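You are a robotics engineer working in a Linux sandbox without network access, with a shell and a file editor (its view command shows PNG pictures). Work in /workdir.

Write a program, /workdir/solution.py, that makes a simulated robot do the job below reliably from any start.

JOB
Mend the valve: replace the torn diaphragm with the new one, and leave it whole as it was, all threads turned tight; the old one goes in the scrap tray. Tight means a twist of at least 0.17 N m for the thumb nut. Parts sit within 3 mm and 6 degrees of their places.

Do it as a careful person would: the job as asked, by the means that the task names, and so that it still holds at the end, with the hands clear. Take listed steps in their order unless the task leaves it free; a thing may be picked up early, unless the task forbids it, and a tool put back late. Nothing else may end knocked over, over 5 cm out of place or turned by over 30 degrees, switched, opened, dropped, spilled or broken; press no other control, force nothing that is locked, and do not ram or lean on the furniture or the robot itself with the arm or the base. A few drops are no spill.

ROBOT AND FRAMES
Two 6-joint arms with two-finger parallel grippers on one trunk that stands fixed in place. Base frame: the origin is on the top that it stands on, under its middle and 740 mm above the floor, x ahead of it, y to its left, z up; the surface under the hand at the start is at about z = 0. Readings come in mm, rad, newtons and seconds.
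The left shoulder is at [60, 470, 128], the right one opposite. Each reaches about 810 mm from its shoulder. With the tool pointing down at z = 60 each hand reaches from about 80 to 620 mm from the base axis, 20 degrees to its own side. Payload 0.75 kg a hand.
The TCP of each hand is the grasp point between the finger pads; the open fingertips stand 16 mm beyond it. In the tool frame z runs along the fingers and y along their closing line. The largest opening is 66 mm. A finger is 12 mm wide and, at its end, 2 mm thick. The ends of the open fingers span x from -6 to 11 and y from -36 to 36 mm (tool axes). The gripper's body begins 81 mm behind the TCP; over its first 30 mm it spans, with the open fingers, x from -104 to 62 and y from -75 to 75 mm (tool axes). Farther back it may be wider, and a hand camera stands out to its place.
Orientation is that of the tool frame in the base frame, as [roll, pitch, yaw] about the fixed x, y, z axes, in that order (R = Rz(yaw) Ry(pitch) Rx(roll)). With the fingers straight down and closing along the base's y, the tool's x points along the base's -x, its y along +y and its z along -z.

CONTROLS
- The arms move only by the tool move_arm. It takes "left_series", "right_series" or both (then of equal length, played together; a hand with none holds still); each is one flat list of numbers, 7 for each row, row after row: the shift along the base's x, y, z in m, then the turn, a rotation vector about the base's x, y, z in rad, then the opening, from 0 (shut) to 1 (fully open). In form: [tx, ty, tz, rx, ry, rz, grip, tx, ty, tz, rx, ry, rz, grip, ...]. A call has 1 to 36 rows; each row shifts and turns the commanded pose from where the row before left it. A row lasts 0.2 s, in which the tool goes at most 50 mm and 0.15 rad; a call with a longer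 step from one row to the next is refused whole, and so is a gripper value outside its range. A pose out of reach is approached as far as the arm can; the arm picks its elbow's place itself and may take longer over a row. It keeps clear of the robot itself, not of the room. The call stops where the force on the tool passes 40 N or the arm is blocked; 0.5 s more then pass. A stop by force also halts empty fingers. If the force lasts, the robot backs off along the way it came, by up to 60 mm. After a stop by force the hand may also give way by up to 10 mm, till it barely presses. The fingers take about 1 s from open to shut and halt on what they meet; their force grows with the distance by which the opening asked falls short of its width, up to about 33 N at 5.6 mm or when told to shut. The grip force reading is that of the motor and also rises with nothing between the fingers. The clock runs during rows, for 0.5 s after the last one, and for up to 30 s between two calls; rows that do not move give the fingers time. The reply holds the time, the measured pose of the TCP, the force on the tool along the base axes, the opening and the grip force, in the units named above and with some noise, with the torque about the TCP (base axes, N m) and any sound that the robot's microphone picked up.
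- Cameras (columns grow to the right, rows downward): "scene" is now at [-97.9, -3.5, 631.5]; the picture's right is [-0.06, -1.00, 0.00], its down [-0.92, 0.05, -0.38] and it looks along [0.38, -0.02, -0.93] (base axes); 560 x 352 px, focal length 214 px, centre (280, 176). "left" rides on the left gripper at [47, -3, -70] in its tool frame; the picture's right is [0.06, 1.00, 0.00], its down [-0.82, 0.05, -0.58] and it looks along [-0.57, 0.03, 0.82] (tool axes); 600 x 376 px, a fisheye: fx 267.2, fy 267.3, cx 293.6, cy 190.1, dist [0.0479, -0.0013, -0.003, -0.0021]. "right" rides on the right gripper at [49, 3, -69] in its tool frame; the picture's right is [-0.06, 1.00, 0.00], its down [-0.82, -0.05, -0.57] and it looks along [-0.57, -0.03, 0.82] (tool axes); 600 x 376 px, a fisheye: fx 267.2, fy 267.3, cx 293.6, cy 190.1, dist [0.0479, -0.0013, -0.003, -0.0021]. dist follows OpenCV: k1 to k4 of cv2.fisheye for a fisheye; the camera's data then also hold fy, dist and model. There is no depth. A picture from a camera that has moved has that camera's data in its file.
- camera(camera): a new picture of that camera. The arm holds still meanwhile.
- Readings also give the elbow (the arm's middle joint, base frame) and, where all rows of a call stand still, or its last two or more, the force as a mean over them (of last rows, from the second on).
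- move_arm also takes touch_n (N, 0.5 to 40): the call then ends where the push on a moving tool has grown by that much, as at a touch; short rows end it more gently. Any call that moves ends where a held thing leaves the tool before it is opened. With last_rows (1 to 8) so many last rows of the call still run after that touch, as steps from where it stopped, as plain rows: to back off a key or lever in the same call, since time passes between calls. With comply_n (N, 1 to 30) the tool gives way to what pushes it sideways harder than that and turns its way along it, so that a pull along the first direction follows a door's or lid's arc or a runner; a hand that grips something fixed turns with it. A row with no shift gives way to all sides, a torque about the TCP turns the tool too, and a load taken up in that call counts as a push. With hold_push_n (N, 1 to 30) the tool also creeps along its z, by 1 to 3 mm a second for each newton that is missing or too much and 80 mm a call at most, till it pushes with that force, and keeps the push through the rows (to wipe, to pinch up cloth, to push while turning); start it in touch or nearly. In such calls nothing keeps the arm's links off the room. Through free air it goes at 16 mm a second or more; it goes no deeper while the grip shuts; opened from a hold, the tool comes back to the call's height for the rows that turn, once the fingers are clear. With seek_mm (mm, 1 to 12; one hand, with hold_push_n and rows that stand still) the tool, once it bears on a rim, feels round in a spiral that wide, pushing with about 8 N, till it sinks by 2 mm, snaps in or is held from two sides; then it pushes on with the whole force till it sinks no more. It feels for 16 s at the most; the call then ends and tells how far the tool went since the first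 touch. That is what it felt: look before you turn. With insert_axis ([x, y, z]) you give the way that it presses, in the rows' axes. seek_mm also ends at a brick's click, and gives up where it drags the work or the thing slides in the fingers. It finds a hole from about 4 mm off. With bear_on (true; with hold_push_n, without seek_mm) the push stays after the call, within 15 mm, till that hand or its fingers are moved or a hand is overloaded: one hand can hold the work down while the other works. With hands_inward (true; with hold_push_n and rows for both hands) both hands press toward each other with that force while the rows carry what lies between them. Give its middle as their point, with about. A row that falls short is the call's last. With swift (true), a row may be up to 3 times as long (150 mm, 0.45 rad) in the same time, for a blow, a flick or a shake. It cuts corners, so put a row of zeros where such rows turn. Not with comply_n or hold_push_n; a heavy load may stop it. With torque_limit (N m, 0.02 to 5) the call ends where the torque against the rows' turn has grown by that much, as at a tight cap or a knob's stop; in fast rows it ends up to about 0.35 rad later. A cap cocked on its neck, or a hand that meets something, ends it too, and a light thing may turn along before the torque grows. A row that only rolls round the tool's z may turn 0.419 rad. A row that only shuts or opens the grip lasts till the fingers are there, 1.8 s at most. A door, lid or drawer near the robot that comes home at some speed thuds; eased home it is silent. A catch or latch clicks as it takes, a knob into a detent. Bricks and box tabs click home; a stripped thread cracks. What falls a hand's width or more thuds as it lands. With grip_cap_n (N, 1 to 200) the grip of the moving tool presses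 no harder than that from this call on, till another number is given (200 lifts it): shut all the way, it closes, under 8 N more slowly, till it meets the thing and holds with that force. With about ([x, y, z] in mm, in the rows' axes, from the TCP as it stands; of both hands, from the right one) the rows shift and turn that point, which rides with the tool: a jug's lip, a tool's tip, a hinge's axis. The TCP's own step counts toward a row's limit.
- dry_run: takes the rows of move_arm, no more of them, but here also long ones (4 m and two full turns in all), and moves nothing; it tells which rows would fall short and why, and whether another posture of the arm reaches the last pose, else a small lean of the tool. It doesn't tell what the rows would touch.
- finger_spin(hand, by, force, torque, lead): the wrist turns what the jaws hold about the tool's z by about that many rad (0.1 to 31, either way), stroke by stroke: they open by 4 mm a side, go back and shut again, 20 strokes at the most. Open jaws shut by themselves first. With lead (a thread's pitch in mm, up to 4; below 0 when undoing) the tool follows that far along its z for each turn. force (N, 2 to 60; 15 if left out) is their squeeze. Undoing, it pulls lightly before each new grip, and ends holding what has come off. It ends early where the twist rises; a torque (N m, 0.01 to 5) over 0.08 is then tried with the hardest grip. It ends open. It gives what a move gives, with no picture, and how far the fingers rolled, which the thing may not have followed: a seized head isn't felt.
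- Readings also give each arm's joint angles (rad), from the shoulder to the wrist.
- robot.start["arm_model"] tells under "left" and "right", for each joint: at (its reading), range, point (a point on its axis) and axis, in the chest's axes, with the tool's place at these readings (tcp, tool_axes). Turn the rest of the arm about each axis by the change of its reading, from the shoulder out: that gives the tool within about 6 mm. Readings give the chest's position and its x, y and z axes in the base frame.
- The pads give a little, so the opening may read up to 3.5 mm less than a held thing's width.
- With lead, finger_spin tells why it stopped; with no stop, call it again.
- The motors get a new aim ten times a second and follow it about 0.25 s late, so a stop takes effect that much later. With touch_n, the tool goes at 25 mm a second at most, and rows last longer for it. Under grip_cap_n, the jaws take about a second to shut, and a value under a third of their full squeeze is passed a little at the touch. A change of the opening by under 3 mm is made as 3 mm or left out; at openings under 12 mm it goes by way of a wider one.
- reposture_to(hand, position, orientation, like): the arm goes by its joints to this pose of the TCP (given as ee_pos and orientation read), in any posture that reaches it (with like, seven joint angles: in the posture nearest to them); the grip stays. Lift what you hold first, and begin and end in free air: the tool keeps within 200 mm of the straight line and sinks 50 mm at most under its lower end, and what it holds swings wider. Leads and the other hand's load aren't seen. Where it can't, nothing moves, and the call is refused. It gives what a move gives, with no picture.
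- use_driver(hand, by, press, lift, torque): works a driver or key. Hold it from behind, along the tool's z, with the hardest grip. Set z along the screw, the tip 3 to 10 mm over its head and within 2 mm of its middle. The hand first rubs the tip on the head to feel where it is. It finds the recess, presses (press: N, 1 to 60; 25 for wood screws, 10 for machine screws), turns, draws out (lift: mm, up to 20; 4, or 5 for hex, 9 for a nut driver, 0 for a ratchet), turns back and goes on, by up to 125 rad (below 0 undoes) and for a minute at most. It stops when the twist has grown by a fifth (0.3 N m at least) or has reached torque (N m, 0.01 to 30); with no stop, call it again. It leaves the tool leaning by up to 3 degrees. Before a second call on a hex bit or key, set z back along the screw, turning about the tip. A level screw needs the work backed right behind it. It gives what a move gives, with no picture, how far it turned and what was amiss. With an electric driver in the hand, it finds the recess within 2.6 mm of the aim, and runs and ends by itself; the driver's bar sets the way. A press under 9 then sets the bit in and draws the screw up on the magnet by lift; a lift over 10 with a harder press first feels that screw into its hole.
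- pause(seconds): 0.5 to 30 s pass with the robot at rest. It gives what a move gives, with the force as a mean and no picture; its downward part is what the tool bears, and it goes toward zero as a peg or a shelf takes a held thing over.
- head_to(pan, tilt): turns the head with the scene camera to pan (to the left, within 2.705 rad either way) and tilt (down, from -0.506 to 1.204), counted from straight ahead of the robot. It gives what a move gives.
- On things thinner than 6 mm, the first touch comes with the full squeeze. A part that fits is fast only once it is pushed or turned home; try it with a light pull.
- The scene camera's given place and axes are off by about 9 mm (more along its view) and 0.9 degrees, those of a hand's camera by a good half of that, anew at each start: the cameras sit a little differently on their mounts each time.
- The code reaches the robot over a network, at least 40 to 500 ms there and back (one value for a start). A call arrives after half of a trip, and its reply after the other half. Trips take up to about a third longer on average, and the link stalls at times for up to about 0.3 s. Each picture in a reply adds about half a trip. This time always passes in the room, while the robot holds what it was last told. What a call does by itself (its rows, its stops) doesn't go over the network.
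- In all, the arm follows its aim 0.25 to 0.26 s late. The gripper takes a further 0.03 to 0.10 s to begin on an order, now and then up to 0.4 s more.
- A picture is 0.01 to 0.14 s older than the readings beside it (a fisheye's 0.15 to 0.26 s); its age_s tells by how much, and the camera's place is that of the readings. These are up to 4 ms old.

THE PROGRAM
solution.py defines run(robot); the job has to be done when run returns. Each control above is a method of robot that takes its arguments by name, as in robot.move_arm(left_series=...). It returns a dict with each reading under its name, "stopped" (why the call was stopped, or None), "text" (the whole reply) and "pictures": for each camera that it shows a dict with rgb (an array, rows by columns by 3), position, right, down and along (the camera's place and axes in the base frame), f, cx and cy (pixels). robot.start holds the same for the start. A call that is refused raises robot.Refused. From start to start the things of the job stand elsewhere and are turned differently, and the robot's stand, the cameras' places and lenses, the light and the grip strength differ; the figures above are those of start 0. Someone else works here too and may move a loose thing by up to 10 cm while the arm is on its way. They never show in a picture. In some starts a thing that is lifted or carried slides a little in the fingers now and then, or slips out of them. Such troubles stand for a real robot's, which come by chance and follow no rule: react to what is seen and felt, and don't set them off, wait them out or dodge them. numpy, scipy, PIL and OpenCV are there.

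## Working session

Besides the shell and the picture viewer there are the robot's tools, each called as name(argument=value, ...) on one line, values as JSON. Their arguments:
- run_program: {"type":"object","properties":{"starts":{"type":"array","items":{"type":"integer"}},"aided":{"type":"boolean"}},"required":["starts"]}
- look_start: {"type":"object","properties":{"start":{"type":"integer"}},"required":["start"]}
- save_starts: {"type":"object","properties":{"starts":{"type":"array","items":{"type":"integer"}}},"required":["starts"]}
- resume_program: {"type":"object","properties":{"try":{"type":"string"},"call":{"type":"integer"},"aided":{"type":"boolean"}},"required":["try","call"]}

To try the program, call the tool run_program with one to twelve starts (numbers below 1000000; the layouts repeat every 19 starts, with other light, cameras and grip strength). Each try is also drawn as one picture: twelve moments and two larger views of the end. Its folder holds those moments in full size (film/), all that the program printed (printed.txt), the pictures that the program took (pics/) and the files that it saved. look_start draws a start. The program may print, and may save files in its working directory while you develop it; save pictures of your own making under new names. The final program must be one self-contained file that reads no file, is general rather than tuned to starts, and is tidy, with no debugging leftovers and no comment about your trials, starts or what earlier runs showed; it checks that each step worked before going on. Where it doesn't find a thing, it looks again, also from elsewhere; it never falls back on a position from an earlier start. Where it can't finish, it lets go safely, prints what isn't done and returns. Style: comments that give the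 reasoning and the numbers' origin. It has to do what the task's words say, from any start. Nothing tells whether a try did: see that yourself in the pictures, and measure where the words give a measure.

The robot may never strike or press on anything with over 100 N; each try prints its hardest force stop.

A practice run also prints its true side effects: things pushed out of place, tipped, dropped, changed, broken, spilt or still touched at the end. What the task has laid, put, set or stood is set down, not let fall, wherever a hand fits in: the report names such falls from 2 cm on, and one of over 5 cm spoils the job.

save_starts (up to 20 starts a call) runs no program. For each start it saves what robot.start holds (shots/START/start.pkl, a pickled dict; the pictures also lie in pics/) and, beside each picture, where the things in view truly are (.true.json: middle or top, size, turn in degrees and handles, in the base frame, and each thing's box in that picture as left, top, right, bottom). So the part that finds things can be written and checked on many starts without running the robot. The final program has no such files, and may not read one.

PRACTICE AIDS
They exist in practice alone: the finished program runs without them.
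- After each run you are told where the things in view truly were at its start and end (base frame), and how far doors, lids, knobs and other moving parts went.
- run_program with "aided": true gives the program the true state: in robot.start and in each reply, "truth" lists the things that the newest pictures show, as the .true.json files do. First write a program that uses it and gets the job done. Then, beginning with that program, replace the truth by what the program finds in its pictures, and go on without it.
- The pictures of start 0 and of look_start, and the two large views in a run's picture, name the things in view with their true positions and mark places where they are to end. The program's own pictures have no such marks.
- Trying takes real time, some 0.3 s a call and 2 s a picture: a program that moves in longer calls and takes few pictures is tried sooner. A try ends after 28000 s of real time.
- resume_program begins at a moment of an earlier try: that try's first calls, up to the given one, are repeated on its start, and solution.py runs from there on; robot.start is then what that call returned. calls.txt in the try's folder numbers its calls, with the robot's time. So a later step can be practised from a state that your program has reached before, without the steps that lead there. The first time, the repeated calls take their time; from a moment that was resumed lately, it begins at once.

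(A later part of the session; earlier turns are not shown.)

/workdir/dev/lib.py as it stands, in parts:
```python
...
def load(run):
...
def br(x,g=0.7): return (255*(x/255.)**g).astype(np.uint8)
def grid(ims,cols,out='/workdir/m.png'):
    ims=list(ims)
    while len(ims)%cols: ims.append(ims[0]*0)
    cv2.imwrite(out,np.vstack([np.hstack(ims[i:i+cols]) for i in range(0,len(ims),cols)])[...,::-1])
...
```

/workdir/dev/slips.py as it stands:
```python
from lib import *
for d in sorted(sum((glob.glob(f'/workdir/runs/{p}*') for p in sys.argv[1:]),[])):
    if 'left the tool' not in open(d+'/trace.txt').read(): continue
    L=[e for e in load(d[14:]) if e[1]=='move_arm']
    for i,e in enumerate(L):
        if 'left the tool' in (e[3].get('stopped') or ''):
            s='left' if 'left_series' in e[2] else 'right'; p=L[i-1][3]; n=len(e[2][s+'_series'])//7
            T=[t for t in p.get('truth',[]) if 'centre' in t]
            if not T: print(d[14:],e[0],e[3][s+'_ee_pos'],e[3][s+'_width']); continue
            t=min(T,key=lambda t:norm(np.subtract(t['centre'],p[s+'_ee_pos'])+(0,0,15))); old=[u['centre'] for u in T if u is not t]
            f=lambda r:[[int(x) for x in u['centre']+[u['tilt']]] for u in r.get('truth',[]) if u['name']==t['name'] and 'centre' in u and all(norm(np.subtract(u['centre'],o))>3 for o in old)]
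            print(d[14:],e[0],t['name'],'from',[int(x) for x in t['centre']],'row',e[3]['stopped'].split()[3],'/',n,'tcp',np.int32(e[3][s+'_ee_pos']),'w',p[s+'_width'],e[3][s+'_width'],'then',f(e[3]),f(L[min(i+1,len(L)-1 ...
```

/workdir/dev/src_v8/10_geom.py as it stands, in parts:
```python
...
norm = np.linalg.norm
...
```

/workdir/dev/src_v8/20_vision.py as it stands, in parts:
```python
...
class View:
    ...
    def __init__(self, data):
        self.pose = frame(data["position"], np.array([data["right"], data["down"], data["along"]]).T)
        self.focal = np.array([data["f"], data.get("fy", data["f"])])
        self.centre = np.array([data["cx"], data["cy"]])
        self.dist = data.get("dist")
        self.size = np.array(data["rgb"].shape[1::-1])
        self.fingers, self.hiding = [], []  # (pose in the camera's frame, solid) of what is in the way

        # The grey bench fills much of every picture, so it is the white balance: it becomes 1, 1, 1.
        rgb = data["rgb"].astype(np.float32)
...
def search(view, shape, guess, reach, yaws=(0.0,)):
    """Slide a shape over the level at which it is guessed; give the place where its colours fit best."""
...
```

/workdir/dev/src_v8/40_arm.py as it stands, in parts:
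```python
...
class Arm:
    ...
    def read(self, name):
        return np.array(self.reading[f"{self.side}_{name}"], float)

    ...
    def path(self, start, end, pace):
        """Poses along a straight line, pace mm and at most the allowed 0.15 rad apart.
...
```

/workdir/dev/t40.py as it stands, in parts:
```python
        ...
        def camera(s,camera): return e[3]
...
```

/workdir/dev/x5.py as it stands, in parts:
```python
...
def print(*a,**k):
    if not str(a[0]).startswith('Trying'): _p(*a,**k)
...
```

run_program(starts=[536,537,538,539,540,541,542,543,544,545,546,547])

```text
start 536: the program ran to its end; ended at 2158 s after 1403 calls; force stops 0; side effects: none; picture: runs/049_start536/film.png
truly, at the start (base frame, mm): new diaphragm middle [257.0, -30.0, 12.0], turned -120.0 degrees; valve bonnet middle [210.0, 150.0, 106.0], turned -90.0 degrees; thumb nut middle [168.0, 192.0, 85.0], turned -90.0 degrees; thumb nut middle [252.0, 192.0, 85.0], turned -90.0 degrees; thumb nut middle [168.0, 108.0, 85.0], turned -90.0 degrees; thumb nut middle [252.0, 108.0, 85.0], turned -90.0 degrees; scrap tray top [180.0, -180.0, 4.0], turned -90.0 degrees; leaflet middle [408.0, 258.0, 133.0], turned -96.0 degrees; scrap tray middle [180.0, -180.0, 11.0], turned -90.0 degrees
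truly, at the end (base frame, mm): valve bonnet middle [211.0, 149.0, 106.0], turned -90.0 degrees; thumb nut middle [168.0, 192.0, 86.0], turned -83.0 degrees; thumb nut middle [252.0, 192.0, 86.0], turned -76.0 degrees; thumb nut middle [168.0, 108.0, 86.0], turned -81.0 degrees; thumb nut middle [252.0, 108.0, 86.0], turned -105.0 degrees; torn diaphragm middle [179.0, -180.0, 16.0], turned 59.0 degrees; scrap tray top [180.0, -181.0, 4.0], turned -90.0 degrees; leaflet middle [408.0, 258.0, 133.0], turned -96.0 degrees
The valve is mended.

start 537: the program ran to its end; ended at 2901 s after 1812 calls; force stops 0; side effects: none; picture: runs/049_start537/film.png
truly, at the start (base frame, mm): new diaphragm middle [262.0, -8.0, 12.0], turned 106.0 degrees; valve bonnet middle [160.0, 100.0, 106.0], turned -90.0 degrees; thumb nut middle [118.0, 142.0, 85.0], turned -90.0 degrees; thumb nut middle [202.0, 142.0, 85.0], turned -90.0 degrees; thumb nut middle [118.0, 58.0, 85.0], turned -90.0 degrees; thumb nut middle [202.0, 58.0, 85.0], turned -90.0 degrees; scrap tray top [130.0, -230.0, 4.0], turned -90.0 degrees; leaflet middle [448.0, 100.0, 133.0], turned -88.0 degrees; scrap tray middle [130.0, -230.0, 11.0], turned -90.0 degrees
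truly, at the end (base frame, mm): valve bonnet middle [161.0, 99.0, 106.0], turned 0.0 degrees; thumb nut middle [118.0, 142.0, 86.0], turned -125.0 degrees; thumb nut middle [202.0, 142.0, 86.0], turned -80.0 degrees; thumb nut middle [118.0, 58.0, 86.0], turned -104.0 degrees; thumb nut middle [202.0, 58.0, 86.0], turned -77.0 degrees; torn diaphragm middle [128.0, -239.0, 16.0], turned 45.0 degrees; scrap tray top [130.0, -230.0, 4.0], turned -90.0 degrees; scrap tray middle [130.0, -230.0, 11.0], turned -90.0 degrees
Trying again: the thumb nut slipped out of the fingers.
Trying again: the bonnet slipped out of the fingers.
Trying again: the bonnet slipped out of the fingers.
Trying again: the thumb nut is not where it was.
Trying again: the thumb nut slipped out of the fingers.
Trying again: the thumb nut slipped out of the fingers.
The valve is mended.

start 538: the program ran to its end; ended at 2161 s after 1516 calls; force stops 0; side effects: none; picture: runs/049_start538/film.png
truly, at the start (base frame, mm): new diaphragm middle [114.0, 117.0, 12.0], turned -58.0 degrees; valve bonnet middle [310.0, 150.0, 106.0], turned -90.0 degrees; thumb nut middle [268.0, 192.0, 85.0], turned -90.0 degrees; thumb nut middle [352.0, 192.0, 85.0], turned -90.0 degrees; thumb nut middle [268.0, 108.0, 85.0], turned -90.0 degrees; thumb nut middle [352.0, 108.0, 85.0], turned -90.0 degrees; scrap tray top [324.0, -69.0, 4.0], turned -133.0 degrees; leaflet middle [547.0, 110.0, 133.0], turned -92.0 degrees
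truly, at the end (base frame, mm): valve bonnet middle [311.0, 150.0, 106.0], turned -90.0 degrees; thumb nut middle [268.0, 192.0, 86.0], turned -70.0 degrees; thumb nut middle [352.0, 192.0, 86.0], turned -83.0 degrees; thumb nut middle [268.0, 108.0, 86.0], turned -76.0 degrees; thumb nut middle [352.0, 108.0, 86.0], turned -104.0 degrees; torn diaphragm middle [324.0, -70.0, 16.0], turned 91.0 degrees; scrap tray top [325.0, -71.0, 4.0], turned -133.0 degrees
The valve is mended.

start 539: the program ran to its end; ended at 2008 s after 1499 calls; force stops 0; side effects: none; picture: runs/049_start539/film.png
truly, at the start (base frame, mm): new diaphragm middle [246.0, 37.0, 12.0], turned 97.0 degrees; valve bonnet middle [160.0, 100.0, 106.0], turned -90.0 degrees; thumb nut middle [118.0, 142.0, 85.0], turned -90.0 degrees; thumb nut middle [202.0, 142.0, 85.0], turned -90.0 degrees; thumb nut middle [118.0, 58.0, 85.0], turned -90.0 degrees; thumb nut middle [202.0, 58.0, 85.0], turned -90.0 degrees; scrap tray top [130.0, -230.0, 4.0], turned -90.0 degrees; leaflet middle [409.0, 218.0, 133.0], turned -88.0 degrees; scrap tray middle [130.0, -230.0, 11.0], turned -90.0 degrees
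truly, at the end (base frame, mm): valve bonnet middle [160.0, 101.0, 106.0], turned -90.0 degrees; thumb nut middle [118.0, 142.0, 86.0], turned -83.0 degrees; thumb nut middle [202.0, 142.0, 86.0], turned -125.0 degrees; thumb nut middle [118.0, 58.0, 86.0], turned -68.0 degrees; thumb nut middle [202.0, 58.0, 86.0], turned -111.0 degrees; torn diaphragm middle [128.0, -237.0, 16.0], turned 45.0 degrees; scrap tray top [130.0, -230.0, 4.0], turned -90.0 degrees; leaflet middle [409.0, 218.0, 133.0], turned -88.0 degrees; scrap tray middle [130.0, -230.0, 11.0], turned -90.0 degrees
The valve is mended.

start 540: the program ran to its end; ended at 2286 s after 1493 calls; force stops 0; side effects: none; picture: runs/049_start540/film.png
truly, at the start (base frame, mm): new diaphragm middle [147.0, -33.0, 12.0], turned -53.0 degrees; valve bonnet middle [210.0, 150.0, 106.0], turned -90.0 degrees; thumb nut middle [168.0, 192.0, 85.0], turned -90.0 degrees; thumb nut middle [252.0, 192.0, 85.0], turned -90.0 degrees; thumb nut middle [168.0, 108.0, 85.0], turned -90.0 degrees; thumb nut middle [252.0, 108.0, 85.0], turned -90.0 degrees; scrap tray top [180.0, -180.0, 4.0], turned -90.0 degrees; leaflet middle [478.0, 152.0, 133.0], turned -96.0 degrees; scrap tray middle [180.0, -180.0, 11.0], turned -90.0 degrees
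truly, at the end (base frame, mm): valve bonnet middle [210.0, 150.0, 106.0], turned -91.0 degrees; thumb nut middle [168.0, 192.0, 86.0], turned -71.0 degrees; thumb nut middle [252.0, 192.0, 86.0], turned -77.0 degrees; thumb nut middle [168.0, 108.0, 86.0], turned -65.0 degrees; thumb nut middle [252.0, 108.0, 86.0], turned 65.0 degrees; torn diaphragm middle [179.0, -180.0, 16.0], turned -128.0 degrees; scrap tray top [181.0, -177.0, 4.0], turned -90.0 degrees; leaflet middle [478.0, 152.0, 133.0], turned -96.0 degrees
The valve is mended.

start 541: the program ran to its end; ended at 2452 s after 1574 calls; force stops 0; side effects: none; picture: runs/049_start541/film.png
truly, at the start (base frame, mm): new diaphragm middle [107.0, -112.0, 12.0], turned -28.0 degrees; valve bonnet middle [160.0, 100.0, 106.0], turned -90.0 degrees; thumb nut middle [118.0, 142.0, 85.0], turned -90.0 degrees; thumb nut middle [202.0, 142.0, 85.0], turned -90.0 degrees; thumb nut middle [118.0, 58.0, 85.0], turned -90.0 degrees; thumb nut middle [202.0, 58.0, 85.0], turned -90.0 degrees; scrap tray top [130.0, -230.0, 4.0], turned -90.0 degrees; leaflet middle [384.0, 229.0, 133.0], turned -81.0 degrees; scrap tray middle [130.0, -230.0, 11.0], turned -90.0 degrees
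truly, at the end (base frame, mm): valve bonnet middle [160.0, 100.0, 106.0], turned -89.0 degrees; thumb nut middle [118.0, 142.0, 86.0], turned -142.0 degrees; thumb nut middle [202.0, 142.0, 86.0], turned -80.0 degrees; thumb nut middle [118.0, 58.0, 86.0], turned -94.0 degrees; thumb nut middle [202.0, 58.0, 86.0], turned -112.0 degrees; torn diaphragm middle [128.0, -236.0, 16.0], turned 46.0 degrees; scrap tray top [130.0, -230.0, 4.0], turned -90.0 degrees; leaflet middle [384.0, 229.0, 133.0], turned -81.0 degrees; scrap tray middle [130.0, -230.0, 11.0], turned -90.0 degrees
The valve is mended.

start 542: the program ran to its end; ended at 2119 s after 1421 calls; force stops 0; side effects: none; picture: runs/049_start542/film.png
truly, at the start (base frame, mm): new diaphragm middle [119.0, -46.0, 12.0], turned 129.0 degrees; valve bonnet middle [210.0, 150.0, 106.0], turned -90.0 degrees; thumb nut middle [168.0, 192.0, 85.0], turned -90.0 degrees; thumb nut middle [252.0, 192.0, 85.0], turned -90.0 degrees; thumb nut middle [168.0, 108.0, 85.0], turned -90.0 degrees; thumb nut middle [252.0, 108.0, 85.0], turned -90.0 degrees; scrap tray top [180.0, -180.0, 4.0], turned -90.0 degrees; leaflet middle [430.0, 74.0, 133.0], turned -100.0 degrees; scrap tray middle [180.0, -180.0, 11.0], turned -90.0 degrees
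truly, at the end (base frame, mm): valve bonnet middle [210.0, 150.0, 106.0], turned -91.0 degrees; thumb nut middle [168.0, 192.0, 86.0], turned -80.0 degrees; thumb nut middle [252.0, 192.0, 86.0], turned -128.0 degrees; thumb nut middle [168.0, 108.0, 86.0], turned 43.0 degrees; thumb nut middle [252.0, 108.0, 86.0], turned -109.0 degrees; torn diaphragm middle [180.0, -179.0, 16.0], turned -128.0 degrees; scrap tray top [181.0, -179.0, 4.0], turned -90.0 degrees; scrap tray middle [181.0, -179.0, 11.0], turned -90.0 degrees
The valve is mended.

start 543: the program ran to its end; ended at 2661 s after 1566 calls; force stops 0; side effects: none; picture: runs/049_start543/film.png
truly, at the start (base frame, mm): new diaphragm middle [384.0, 24.0, 12.0], turned 97.0 degrees; valve bonnet middle [260.0, 100.0, 106.0], turned -90.0 degrees; thumb nut middle [218.0, 142.0, 85.0], turned -90.0 degrees; thumb nut middle [302.0, 142.0, 85.0], turned -90.0 degrees; thumb nut middle [218.0, 58.0, 85.0], turned -90.0 degrees; thumb nut middle [302.0, 58.0, 85.0], turned -90.0 degrees; scrap tray top [197.0, -118.0, 4.0], turned 83.0 degrees; leaflet middle [556.0, 108.0, 133.0], turned -90.0 degrees; scrap tray middle [197.0, -118.0, 11.0], turned 83.0 degrees
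truly, at the end (base frame, mm): valve bonnet middle [261.0, 99.0, 106.0], turned -90.0 degrees; thumb nut middle [218.0, 142.0, 86.0], turned -23.0 degrees; thumb nut middle [302.0, 142.0, 86.0], turned -72.0 degrees; thumb nut middle [218.0, 58.0, 86.0], turned -80.0 degrees; thumb nut middle [302.0, 58.0, 86.0], turned -105.0 degrees; torn diaphragm middle [199.0, -113.0, 16.0], turned 54.0 degrees; scrap tray top [197.0, -117.0, 4.0], turned 83.0 degrees
Trying again: the thumb nut slipped out of the fingers.
Trying again: the bonnet slipped out of the fingers.
The valve is mended.

start 544: the program ran to its end; ended at 2215 s after 1586 calls; force stops 0; side effects: none; picture: runs/049_start544/film.png
truly, at the start (base frame, mm): new diaphragm middle [169.0, -35.0, 12.0], turned -150.0 degrees; valve bonnet middle [210.0, 150.0, 106.0], turned -90.0 degrees; thumb nut middle [168.0, 192.0, 85.0], turned -90.0 degrees; thumb nut middle [252.0, 192.0, 85.0], turned -90.0 degrees; thumb nut middle [168.0, 108.0, 85.0], turned -90.0 degrees; thumb nut middle [252.0, 108.0, 85.0], turned -90.0 degrees; scrap tray top [180.0, -180.0, 4.0], turned -90.0 degrees; leaflet middle [465.0, 149.0, 133.0], turned -89.0 degrees; scrap tray middle [180.0, -180.0, 11.0], turned -90.0 degrees
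truly, at the end (base frame, mm): valve bonnet middle [209.0, 150.0, 106.0], turned -90.0 degrees; thumb nut middle [168.0, 192.0, 86.0], turned -80.0 degrees; thumb nut middle [252.0, 192.0, 86.0], turned -68.0 degrees; thumb nut middle [168.0, 108.0, 86.0], turned -75.0 degrees; thumb nut middle [252.0, 108.0, 86.0], turned -103.0 degrees; torn diaphragm middle [182.0, -175.0, 16.0], turned 60.0 degrees; scrap tray top [181.0, -178.0, 4.0], turned -90.0 degrees; leaflet middle [465.0, 149.0, 133.0], turned -89.0 degrees; scrap tray middle [181.0, -178.0, 11.0], turned -90.0 degrees
The valve is mended.

start 545: the program ran to its end; ended at 2354 s after 1492 calls; force stops 0; side effects: none; picture: runs/049_start545/film.png
truly, at the start (base frame, mm): new diaphragm middle [271.0, -164.0, 12.0], turned 29.0 degrees; valve bonnet middle [160.0, 100.0, 106.0], turned -90.0 degrees; thumb nut middle [118.0, 142.0, 85.0], turned -90.0 degrees; thumb nut middle [202.0, 142.0, 85.0], turned -90.0 degrees; thumb nut middle [118.0, 58.0, 85.0], turned -90.0 degrees; thumb nut middle [202.0, 58.0, 85.0], turned -90.0 degrees; scrap tray top [108.0, -133.0, 4.0], turned 15.0 degrees; leaflet middle [383.0, 248.0, 133.0], turned -96.0 degrees; scrap tray middle [108.0, -133.0, 11.0], turned 15.0 degrees
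truly, at the end (base frame, mm): valve bonnet middle [160.0, 100.0, 106.0], turned -89.0 degrees; thumb nut middle [118.0, 142.0, 86.0], turned -77.0 degrees; thumb nut middle [202.0, 142.0, 86.0], turned -83.0 degrees; thumb nut middle [118.0, 58.0, 86.0], turned -76.0 degrees; thumb nut middle [202.0, 58.0, 86.0], turned -102.0 degrees; torn diaphragm middle [111.0, -135.0, 16.0], turned -108.0 degrees; scrap tray top [108.0, -134.0, 4.0], turned 15.0 degrees; leaflet middle [383.0, 248.0, 133.0], turned -96.0 degrees
The valve is mended.

start 546: the program ran to its end; ended at 2459 s after 1546 calls; force stops 0; side effects: none; picture: runs/049_start546/film.png
truly, at the start (base frame, mm): new diaphragm middle [243.0, -24.0, 12.0], turned -25.0 degrees; valve bonnet middle [160.0, 150.0, 106.0], turned -90.0 degrees; thumb nut middle [118.0, 192.0, 85.0], turned -90.0 degrees; thumb nut middle [202.0, 192.0, 85.0], turned -90.0 degrees; thumb nut middle [118.0, 108.0, 85.0], turned -90.0 degrees; thumb nut middle [202.0, 108.0, 85.0], turned -90.0 degrees; scrap tray top [130.0, -180.0, 4.0], turned -90.0 degrees; leaflet middle [363.0, 319.0, 133.0], turned -100.0 degrees
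truly, at the end (base frame, mm): valve bonnet middle [159.0, 151.0, 106.0], turned -90.0 degrees; thumb nut middle [118.0, 192.0, 86.0], turned -117.0 degrees; thumb nut middle [202.0, 192.0, 86.0], turned -125.0 degrees; thumb nut middle [118.0, 108.0, 86.0], turned 55.0 degrees; thumb nut middle [202.0, 108.0, 86.0], turned -112.0 degrees; torn diaphragm middle [129.0, -181.0, 16.0], turned -135.0 degrees; scrap tray top [129.0, -178.0, 4.0], turned -90.0 degrees; leaflet middle [363.0, 319.0, 133.0], turned -100.0 degrees
Trying again: the thumb nut slipped out of the fingers.
The valve is mended.

start 547: the program ran to its end; ended at 2494 s after 1588 calls; force stops 0; side effects: valve spring on the floor; picture: runs/049_start547/film.png
truly, at the start (base frame, mm): new diaphragm middle [366.0, 129.0, 12.0], turned 38.0 degrees; valve bonnet middle [260.0, 100.0, 106.0], turned -90.0 degrees; thumb nut middle [218.0, 142.0, 85.0], turned -90.0 degrees; thumb nut middle [302.0, 142.0, 85.0], turned -90.0 degrees; thumb nut middle [218.0, 58.0, 85.0], turned -90.0 degrees; thumb nut middle [302.0, 58.0, 85.0], turned -90.0 degrees; scrap tray top [220.0, -136.0, 4.0], turned 79.0 degrees; leaflet middle [540.0, 164.0, 133.0], turned -86.0 degrees
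truly, at the end (base frame, mm): new diaphragm middle [366.0, 129.0, 12.0], turned 38.0 degrees; valve bonnet middle [276.0, 343.0, 36.0], turned -90.0 degrees; thumb nut middle [155.0, 269.0, 8.0], turned -84.0 degrees; thumb nut middle [156.0, 185.0, 8.0], turned 20.0 degrees; thumb nut middle [138.0, 125.0, 8.0], turned -85.0 degrees; thumb nut middle [137.0, 64.0, 8.0], turned 81.0 degrees; torn diaphragm middle [259.0, 101.0, 76.0], turned -90.0 degrees; scrap tray top [220.0, -136.0, 4.0], turned 79.0 degrees
Trying again: the spring slipped out of the fingers.
Trying again: the spring is nowhere to be seen.
Trying again: the spring is nowhere to be seen.
Trying again: the spring is not where it was.
Trying again: the spring is nowhere to be seen.
Trying again: the fingers did not get hold of the spring.
Trying again: the fingers did not get hold of the spring.
Trying again: the fingers did not get hold of the spring.
Trying again: the spring is not where it was.
Giving up: the spring is nowhere to be seen. Not done: take out the spring, put the torn diaphragm in the scrap tray, put in the new diaphragm, put back the spring, put back the bonnet, screw on nut 1, screw on nut 2, screw on nut 3, screw on nut 4, tighten nut 1, tighten nut 2, tighten nut 3, tighten nut 4, see that the torn diaphragm is still in the tray.
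```

View /workdir/runs/049_start547/film.png

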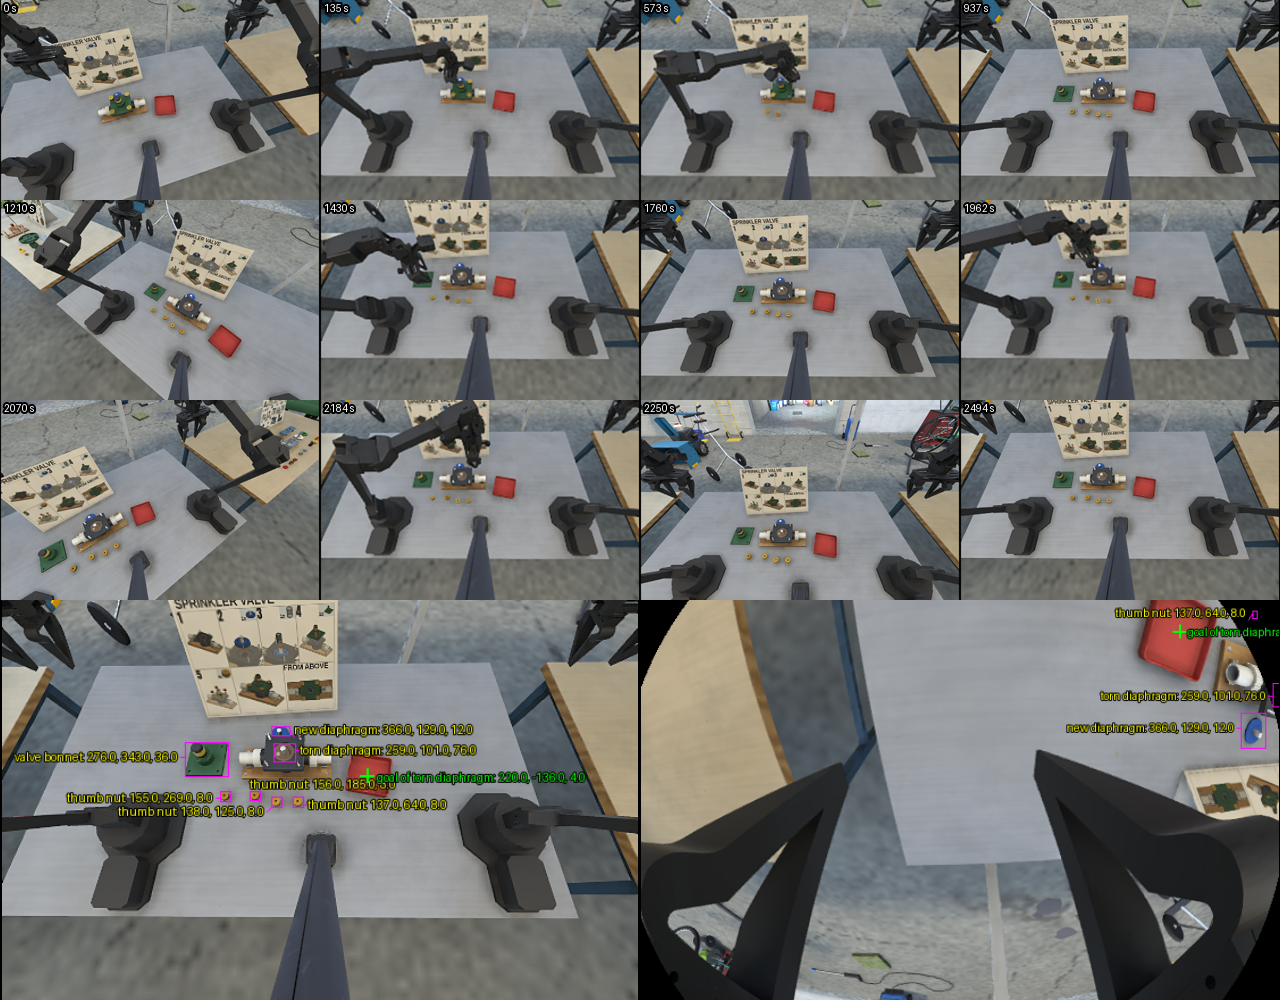

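View /workdir/runs/049_start537/film.png

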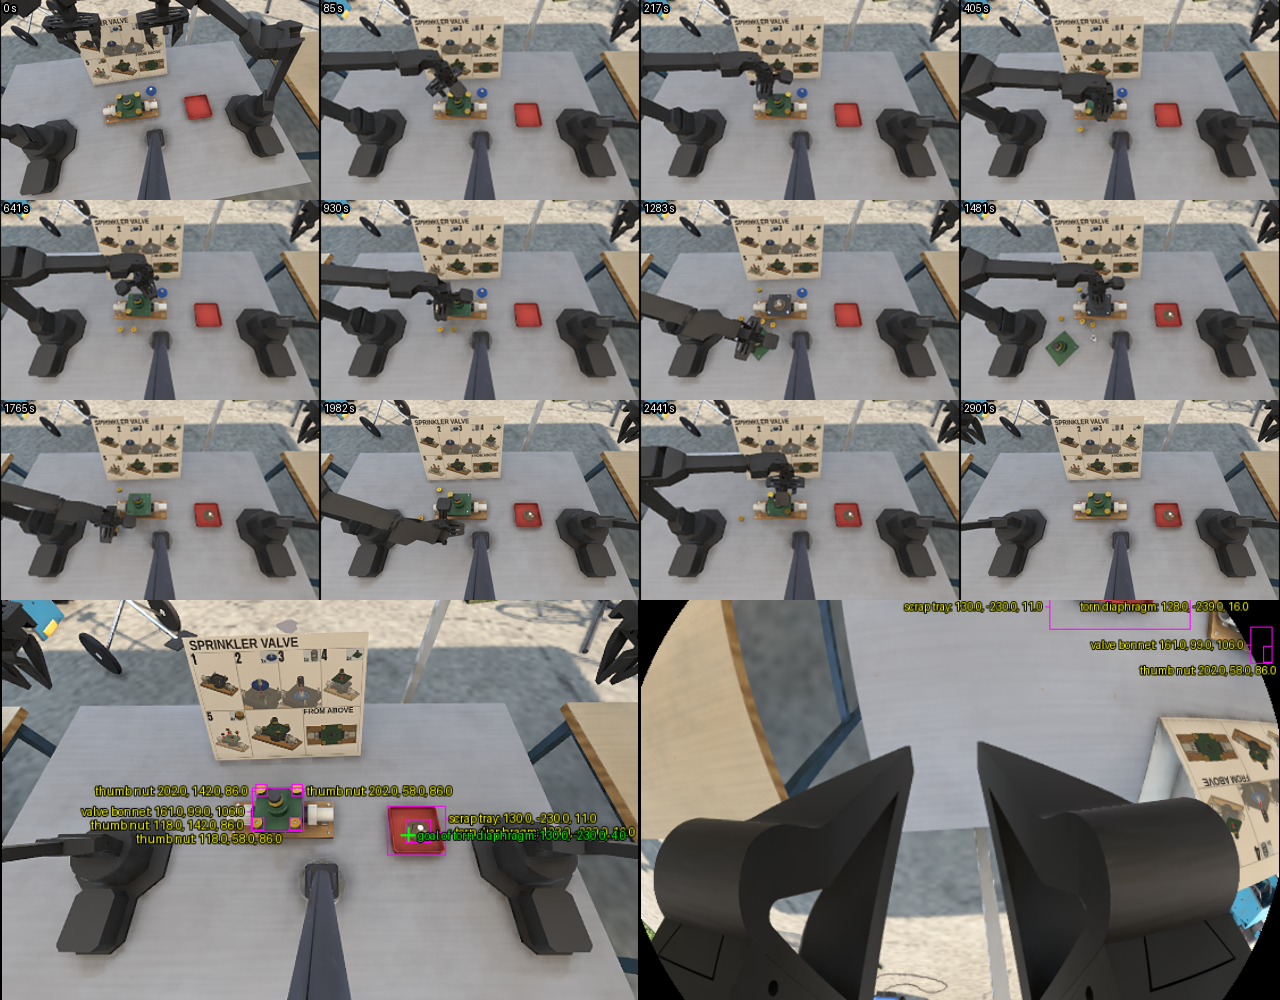

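```bash
cd /workdir/runs; ls 049_start547 049_start547/film; ls 049_start547/pics | wc -l; ls 049_start547/pics | grep png | head -150 | tr '\n' ' '; grep -v -E "move_arm$|dry_run$|camera$|head_to$" 049_start547/calls.txt | head; sed -n 640,700p 049_start547/calls.txt | tr '\n' ';'
```

```text
049_start547:
calls.txt
film
film.png
pics
printed.txt
solution.py

049_start547/film:
00_0s.png
01_135s.png
02_573s.png
03_937s.png
04_1210s.png
05_1430s.png
06_1760s.png
07_1962s.png
08_2070s.png
09_2184s.png
10_2250s.png
11_2494s.png
608
000_left.png 000_right.png 000_scene.png 009_scene.png 012_scene.png 018_right.png 020_right.png 024_right.png 027_right.png 031_right.png 042_left.png 044_left.png 048_left.png 051_left.png 055_left.png 061_left.png 065_left.png 091_left.png 1001_left.png 1004_left.png 1007_left.png 1012_left.png 1015_left.png 1018_left.png 1022_left.png 1025_left.png 1028_left.png 1034_left.png 1039_left.png 1043_left.png 1050_left.png 1053_left.png 1056_left.png 1061_left.png 1066_left.png 1070_left.png 1075_scene.png 1077_scene.png 1079_scene.png 1081_scene.png 1083_scene.png 1088_left.png 1091_left.png 1094_left.png 1099_left.png 1102_left.png 1105_left.png 1109_left.png 1112_left.png 1115_left.png 1120_left.png 1123_left.png 1126_left.png 1130_left.png 1133_left.png 1136_left.png 1141_left.png 1146_left.png 1149_left.png 1153_left.png 1156_left.png 1159_left.png 1164_left.png 1167_left.png 1170_left.png 1176_left.png 1181_left.png 1186_left.png 1192_left.png 1199_left.png 1202_left.png 1206_left.png 1211_left.png 1215_left.png 1220_left.png 1225_scene.png 1227_scene.png 1229_scene.png 1231_scene.png 1233_scene.png 1238_left.png 1241_left.png 1244_left.png 1249_left.png 1252_left.png 1255_left.png 1259_left.png 125_left.png 1262_left.png 1265_left.png 1269_left.png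 1274_left.png 1277_left.png 1282_left.png 1286_left.png 1290_left.png 1295_left.png 1298_left.png 1301_left.png 1305_left.png 1308_left.png 1311_left.png 1316_left.png 1319_left.png 1324_left.png 1329_left.png 1332_left.png 1335_left.png 1341_left.png 1344_left.png 1347_left.png 1351_left.png 1356_left.png 1360_left.png 1365_left.png 1368_left.png 1372_left.png 1378_left.png 1381_left.png 1385_left.png 1390_left.png 1394_left.png 1399_left.png 1405_scene.png 1407_scene.png 1409_scene.png 1411_scene.png 1413_scene.png 1418_left.png 1421_left.png 1424_left.png 1427_left.png 1430_left.png 1433_left.png 1438_left.png 1449_left.png 1453_left.png 1462_left.png 1472_left.png 1479_left.png 1482_left.png 1485_left.png 1490_left.png 1493_left.png 1496_left.png 1499_left.png 1502_left.png 1505_left.png 1511_scene.png 1513_scene.png 640 869.1 s move_arm;641 870.1 s move_arm;642 871.0 s move_arm;643 872.6 s move_arm;644 874.6 s move_arm;645 874.7 s camera;646 875.3 s dry_run;647 876.5 s move_arm;648 879.1 s move_arm;649 879.2 s camera;650 880.9 s move_arm;651 882.0 s move_arm;652 883.4 s move_arm;653 886.1 s move_arm;654 886.2 s camera;655 887.5 s head_to;656 887.6 s camera;657 888.0 s dry_run;658 889.1 s move_arm;659 891.2 s move_arm;660 892.4 s move_arm;661 894.3 s move_arm;662 894.4 s dry_run;663 895.6 s move_arm;664 898.0 s move_arm;665 898.1 s camera;666 898.6 s dry_run;667 900.8 s move_arm;668 900.9 s camera;669 901.2 s dry_run;670 903.4 s move_arm;671 903.5 s camera;672 904.0 s dry_run;673 907.6 s move_arm;674 909.2 s move_arm;675 910.4 s move_arm;676 910.5 s camera;677 910.8 s dry_run;678 914.4 s move_arm;679 915.6 s move_arm;680 916.8 s move_arm;681 916.9 s camera;682 917.1 s dry_run;683 918.7 s move_arm;684 921.3 s move_arm;685 921.4 s camera;686 930.0 s dry_run;687 932.2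 s move_arm;688 935.6 s move_arm;689 936.8 s head_to;690 936.8 s camera;691 938.8 s head_to;692 938.9 s camera;693 941.2 s head_to;694 941.3 s camera;695 943.3 s head_to;696 943.4 s camera;697 945.3 s head_to;698 945.4 s camera;699 945.9 s dry_run;700 948.9 s move_arm;
```

```bash
cd /workdir/dev; cat > t45.py <<'E'
from lib import *
d='/workdir/runs/'+sys.argv[1]+'/pics/'; ims=[]
for n in sys.argv[2:]:
    f=glob.glob(d+n+'_*.png')[0]; im=cv2.imread(f)[...,::-1]
    if 'scene' not in f: im=im[::-1,::-1]
    im=cv2.resize(br(im),(600,376)); cv2.putText(im,n,(5,20),0,.7,(255,255,0),2); ims.append(im); print(n,json.load(open(f[:-3]+'json'))['position'])
grid(ims,3)
E
python3 t45.py 049_start547 654 656 665 668 671 690
```

```text
654 [168.9, 138.7, 194.9]
656 [-91.1, -0.0, 636.7]Traceback (most recent call last):
  File "/workdir/dev/t45.py", line 4, in <module>
    f=glob.glob(d+n+'_*.png')[0]; im=cv2.imread(f)[...,::-1]
      ~~~~~~~~~~~~~~~~~~~~~~~^^^
IndexError: list index out of range
```

View /workdir/m.png

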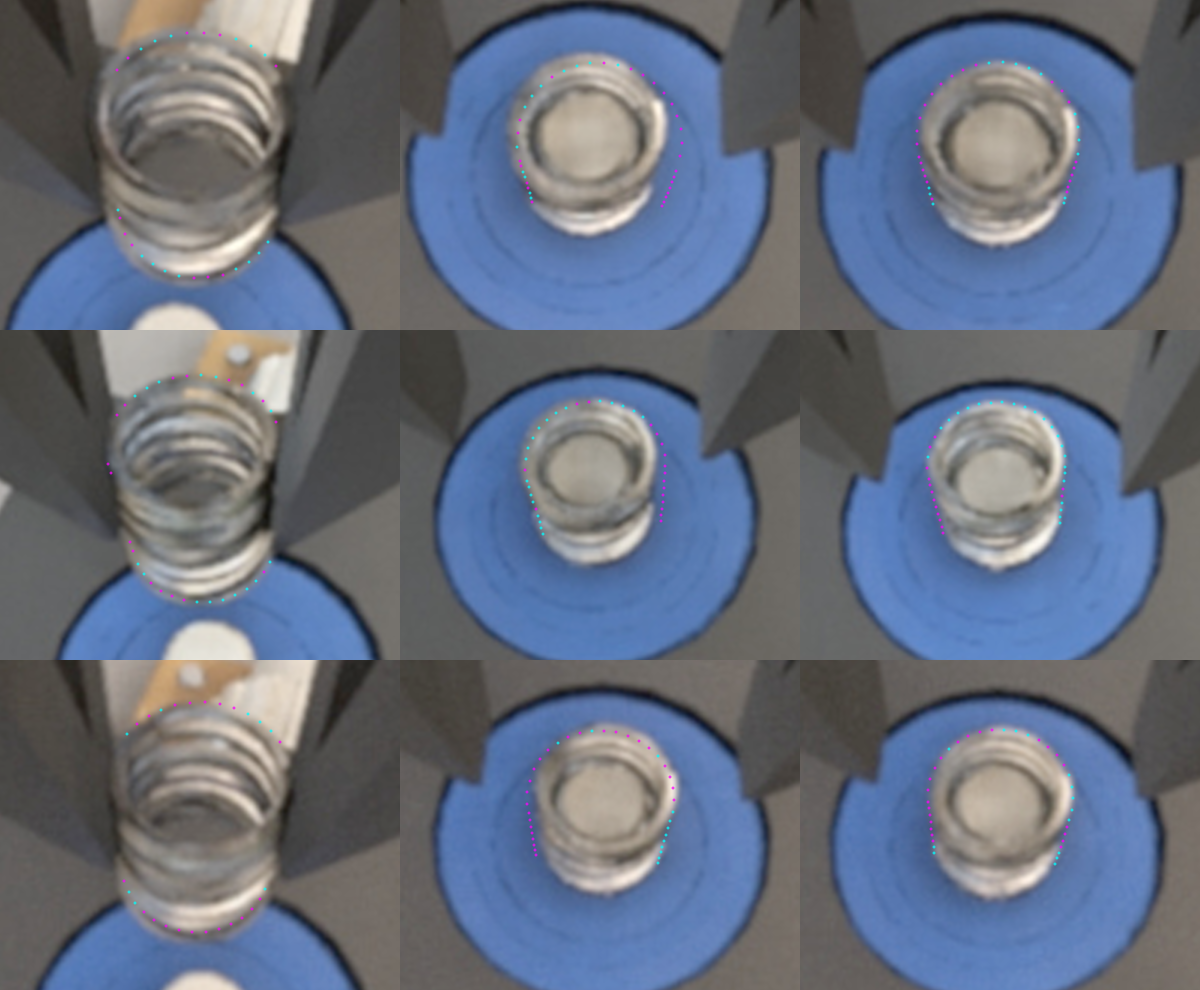

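```bash
cd /workdir/dev; ls ../runs/049_start547/pics | grep -E '^(6[3-9]|7[0-2])[0-9]_.*png' | tr '\n' ' '; grep -n camera ../runs/049_start547/calls.txt | head -3
```

```text
642_left.png 654_left.png 656_scene.png 662_left.png 672_left.png 676_left.png 681_left.png 683_scene.png 689_left.png 699_left.png 703_left.png 708_left.png 710_scene.png 719_left.png 722_left.png 725_left.png 8:8 7.1 s camera
10:10 13.2 s camera
15:15 19.7 s camera
```

```bash
cd /workdir/dev; python3 - <<'E'
import glob
d='/workdir/runs/049_start547/'
C=[l.split() for l in open(d+'calls.txt') if 'camera' in l]; P=sorted({(int(f.split('/')[-1].split('_')[0])) for f in glob.glob(d+'pics/*.png')})[1:]
print(len(C),len(P)); print([(c[0],c[1],p) for c,p in zip(C,P) if 640<int(c[0])<700])
E
```

```text
301 301
[('645', '874.7', 699), ('649', '879.2', 703), ('654', '886.2', 708), ('656', '887.6', 710), ('665', '898.1', 719), ('668', '900.9', 722), ('671', '903.5', 725), ('676', '910.5', 730), ('681', '916.9', 735), ('685', '921.4', 739), ('690', '936.8', 745), ('692', '938.9', 747), ('694', '941.3', 749), ('696', '943.4', 751), ('698', '945.4', 753)]
```

```bash
cd /workdir/dev; python3 t45.py 049_start547 708 710 719 722 725 745
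```

```text
708 [232.9, 135.4, 195.8]
710 [-91.1, -0.0, 636.7]
719 [171.7, 291.5, 271.7]
722 [75.2, 320.3, 273.6]
725 [-0.4, 258.8, 273.1]
745 [-91.1, -0.0, 636.7]
```

View /workdir/m.png

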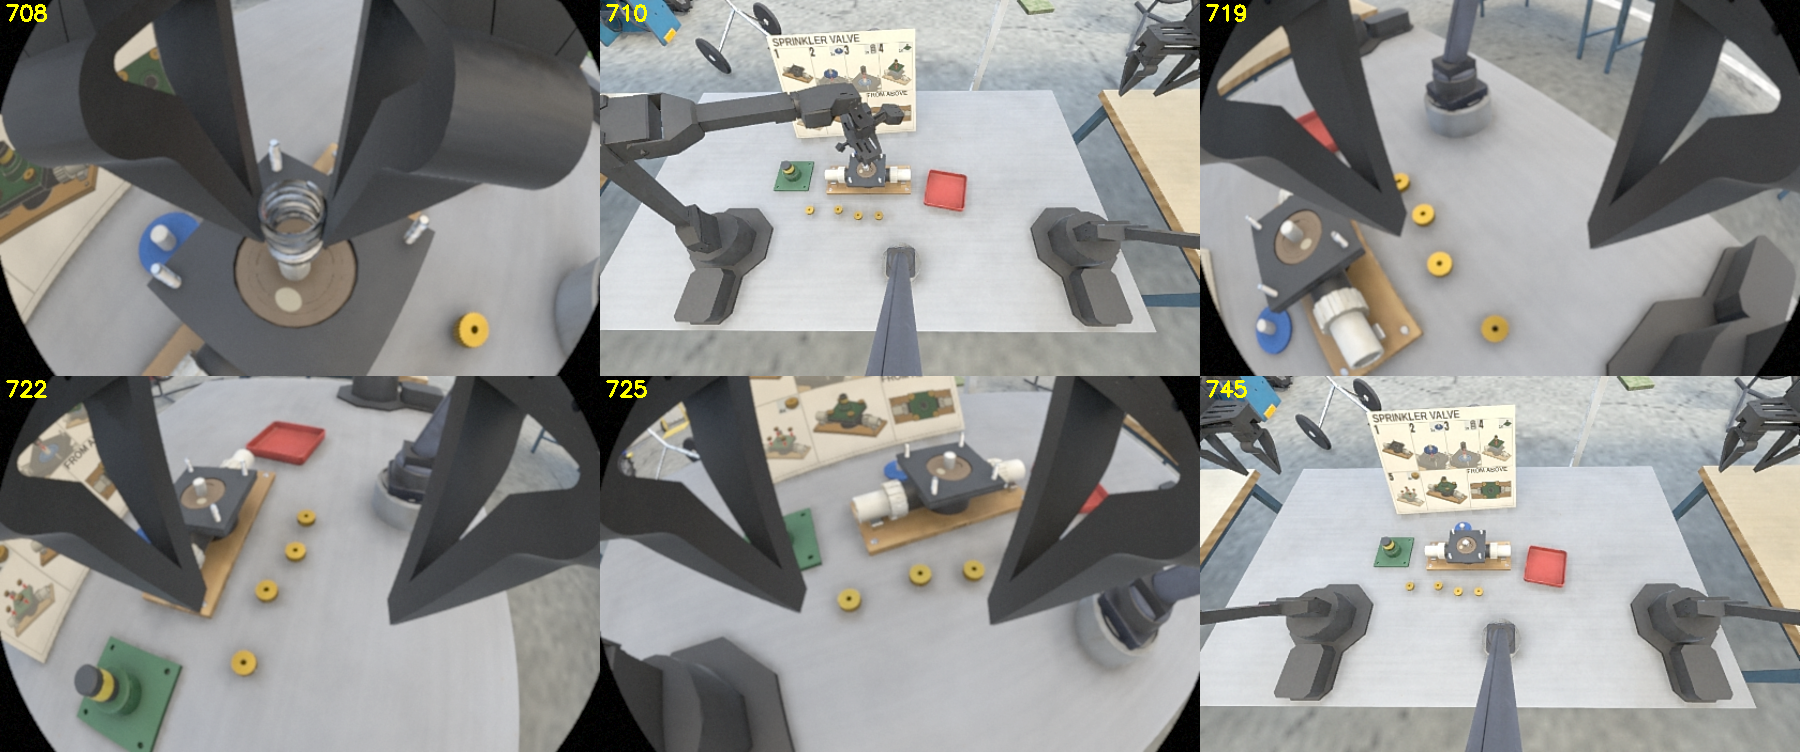

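```bash
cd /workdir/dev; cat > t46.py <<'E'
from lib import *
import re,os
R=[]
for d in sorted(sum((glob.glob(f'/workdir/runs/{p}*') for p in sys.argv[1:]),[])):
    if not os.path.exists(d+'/trace.txt'): continue
    T=open(d+'/trace.txt').read().splitlines(); M=None
    for i,l in enumerate(T):
        m=re.match(r'\[(\d+) \d+s\] INDUCED (.*?) \[(.*?)\]',l)
        if not m or m[2] not in('spring','thumb nut'): continue
        if M is None:
            M={}; f=open(d+'/log.pkl','rb')
            while True:
                try: e=pickle.load(f)
                except Exception: break
                if e[1]=='move_arm': M[e[0]]=e[2]
        if int(m[1]) not in M: continue
        p=np.array(m[3].split(),float); row=np.array(list(M[int(m[1])].values())[0]).reshape(-1,7)[-1]; q=None
        for j in range(i+1,len(T)-1):
            if 'INDUCED' in T[j]: break
            k=re.search(r'examine .*? \[(.*?)\] \[\((\d+)',T[j])
            if k and '   is' in T[j+1]: q=np.array(k[1].split(),float); tilt=int(k[2]); break
        R.append((m[2],round(p[2]),round(norm(row[:2])*1000),round(norm((q-p)[:2])) if q is not None else 999,tilt if q is not None else -1))
for n in ('spring','thumb nut'): print(n,' '.join('h%d v%d:%d(%d)'%r[1:] for r in sorted(R) if r[0]==n))
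E
python3 t46.py 035 036 037 038 039 044 045 046; cat x5.py; python3 slips.py 04[0-37] 2>&1 | cut -c1-150 | tail -32
```

```text
spring h9 v3:11(90) h26 v1:35(90) h31 v1:19(90) h31 v3:6(90) h31 v3:23(0) h36 v0:11(0) h36 v1:999(-1) h37 v1:12(90) h40 v1:5(0) h41 v0:8(0) h83 v0:91(0) h92 v1:4(0) h103 v28:34(0) h104 v29:16(0) h105 v13:57(0) h106 v29:32(0) h106 v29:100(90) h107 v1:124(90) h107 v8:48(90) h118 v9:52(90) h173 v25:999(-1)
thumb nut h3 v0:999(-1) h9 v1:999(-1) h26 v0:2(0) h30 v0:8(0) h30 v10:9(0) h32 v24:24(180) h37 v0:3(0) h37 v2:33(180) h40 v0:4(0) h42 v0:6(0) h43 v6:38(90) h47 v0:3(0) h47 v4:6(0) h50 v0:8(0) h51 v0:5(0) h52 v1:9(90) h59 v0:4(0) h60 v0:1(0) h60 v4:36(180) h61 v0:5(0) h66 v0:5(0) h66 v1:23(90) h70 v14:42(180) h74 v1:1(0) h76 v4:67(90) h78 v1:4(0) h78 v25:54(180) h79 v0:5(0) h81 v9:14(0) h83 v0:40(180) h83 v3:47(180) h83 v10:12(0) h83 v11:92(180) h87 v0:999(-1) h88 v0:999(-1) h92 v1:3(0) h93 v1:5(0) h93 v5:21(0) h101 v6:25(0) h103 v0:41(180) h103 v7:33(90) h104 v1:5(0) h104 v23:23(0) h105 v24:52(180) h106 v0:5(0) h106 v23:94(180) h106 v24:124(180) h107 v14:255(0) h107 v23:63(180) h107 v24:12(0) h108 v10:213(47) h110 v1:21(90) h111 v22:15(0) h114 v1:18(90) h116 v0:4(0) h116 v12:125(90) h116 v24:50(90) h117 v0:98(180) h121 v7:81(27) h122 v0:13(0) h123 v14:100(90) h124 v0:65(0) h128 v1:8(0) h138 v0:37(180) h144 v1:7(0) h148 v5:228(17) h150 v6:3(0) h154 v22:297(0) h155 v6:24(180) h155 v7:39(90) h164 v5:95(0) h171 v0:188(47)

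# drop loops, from step 8 on
def loops(job):
    def rounds(fit_it,n,p):
        def step(thing):
            global PDROP
            for k in range(n):
                PDROP=p; _left[0]=1
                job.persist(fit_it,thing); job.persist(lambda t:job.park(job.fetch(t)),thing)
            PDROP=0; job.persist(fit_it,thing)
        return step
    def set_nut(nut):
        arm, seat = job.arm, raised(nut.seat, THREAD); job.fetch(nut)
        job.mate(arm, seat, STUD_TOP - seat[2, 3], [job.heading(nut)[0] - yaw_of(seat @ inv(arm.hold))])
    def once(step):
        def f(thing):
            try: step(thing)
            except Trouble as t:
                TRACE('GAVE UP',t); print('GAVE UP',t); thing.lose(); job.back_off()
        return f
    S=[('new',once(rounds(job.fit_diaphragm,N[0],.05)),job.new),('spring',once(rounds(job.fit_spring,N[1],.05)),job.spring),('bonnet',once(rounds(job.fit_bonnet,N[2],.05)),job.bonnet)]
    S+=[('nut',once(rounds(set_nut,N[3],.05)),n) for n in job.nuts if N[3]]
    return job.steps()[:7]+S
SEED=1; N=(0,9,0,0); PDROP=0
_p=print
def print(*a,**k):
    if not str(a[0]).startswith('Trying'): _p(*a,**k)
def run(robot): devrun(robot,loops)
040_start504 946 [189.7, 206.3, 132.9] 0.0
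040_start506 127 [256.6, 189.8, 139.8] 0.0
040_start507 663 [157.7, 97.3, 123.7] 0.0
040_start509 642 [263.9, 127.5, 180.8] 0.0
041_start513 861 [140.0, 58.2, 53.0] 0.0
041_start514 657 [215.8, 49.9, 180.3] 0.0
041_start514 1033 [251.9, 205.1, 99.9] 0.0
041_start516 575 [224.2, -142.1, 100.3] 0.0
041_start521 236 [160.3, 98.1, 141.8] 0.0
041_start522 572 [60.1, 188.4, 140.7] 0.0
041_start522 644 [-76.0, 159.8, 69.2] 0.0
041_start522 945 [151.8, 290.1, 147.0] 0.0
041_start522 979 [171.0, 317.8, 30.6] 0.0
041_start522 1363 [121.4, 122.2, 189.8] 0.0
042_start521 821 [-113.9, 186.7, 99.9] 0.0
047_start524 264 [227.7, 74.2, 130.0] 0.0
047_start524 900 [244.5, 200.6, 110.8] 0.0
047_start524 1059 [156.4, 116.8, 53.0] 0.0
047_start535 800 [286.0, -286.8, 94.1] 0.0
```

```bash
cd /workdir; cat > solution.py <<'E'
def run(robot):
    print(robot.start['left_ee_pos'], robot.start['left_width'], robot.start.get('stopped'))
    print([l for l in robot.start.get('text','').splitlines() if 'sound' in l or 'thud' in l])
    for k in range(10):
        r=robot.camera(camera='scene')
        print(r.get('t'),[(t['centre'],t['tilt']) for t in r.get('truth',[]) if 'spring' in t['name']])
    r=robot.pause(seconds=2); print([l for l in r['text'].splitlines() if 'sound' in l or 'thud' in l])
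E
```

```text
(no output)
```

resume_program(try="049_start547", call=660, aided=true)

```text
start 547: the program ran to its end; ended at 897 s after 11 calls; force stops 0; side effects: valve spring on the floor; picture: runs/050_start547/film.png
truly, at the start (base frame, mm): new diaphragm middle [366.0, 129.0, 12.0], turned 38.0 degrees; valve bonnet middle [260.0, 100.0, 106.0], turned -90.0 degrees; thumb nut middle [218.0, 142.0, 85.0], turned -90.0 degrees; thumb nut middle [302.0, 142.0, 85.0], turned -90.0 degrees; thumb nut middle [218.0, 58.0, 85.0], turned -90.0 degrees; thumb nut middle [302.0, 58.0, 85.0], turned -90.0 degrees; scrap tray top [220.0, -136.0, 4.0], turned 79.0 degrees; leaflet middle [540.0, 164.0, 133.0], turned -86.0 degrees
truly, at the end (base frame, mm): new diaphragm middle [366.0, 129.0, 12.0], turned 38.0 degrees; valve bonnet middle [276.0, 343.0, 36.0], turned -90.0 degrees; thumb nut middle [155.0, 269.0, 8.0], turned -84.0 degrees; thumb nut middle [156.0, 185.0, 8.0], turned 20.0 degrees; thumb nut middle [138.0, 125.0, 8.0], turned -85.0 degrees; thumb nut middle [137.0, 64.0, 8.0], turned 81.0 degrees; torn diaphragm middle [259.0, 101.0, 76.0], turned -90.0 degrees; scrap tray top [220.0, -136.0, 4.0], turned 79.0 degrees; scrap tray middle [220.0, -136.0, 11.0], turned 79.0 degrees; leaflet middle [540.0, 164.0, 133.0], turned -86.0 degrees
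[97.4, 215.9, 146.1] 11.9 None
['heard: thud, thud']
None []
None []
None []
None []
None []
None []
None []
None []
None []
None []
[]
```

```bash
cd /workdir; cp dev/final_v8.py solution.py
```

```text
(no output)
```

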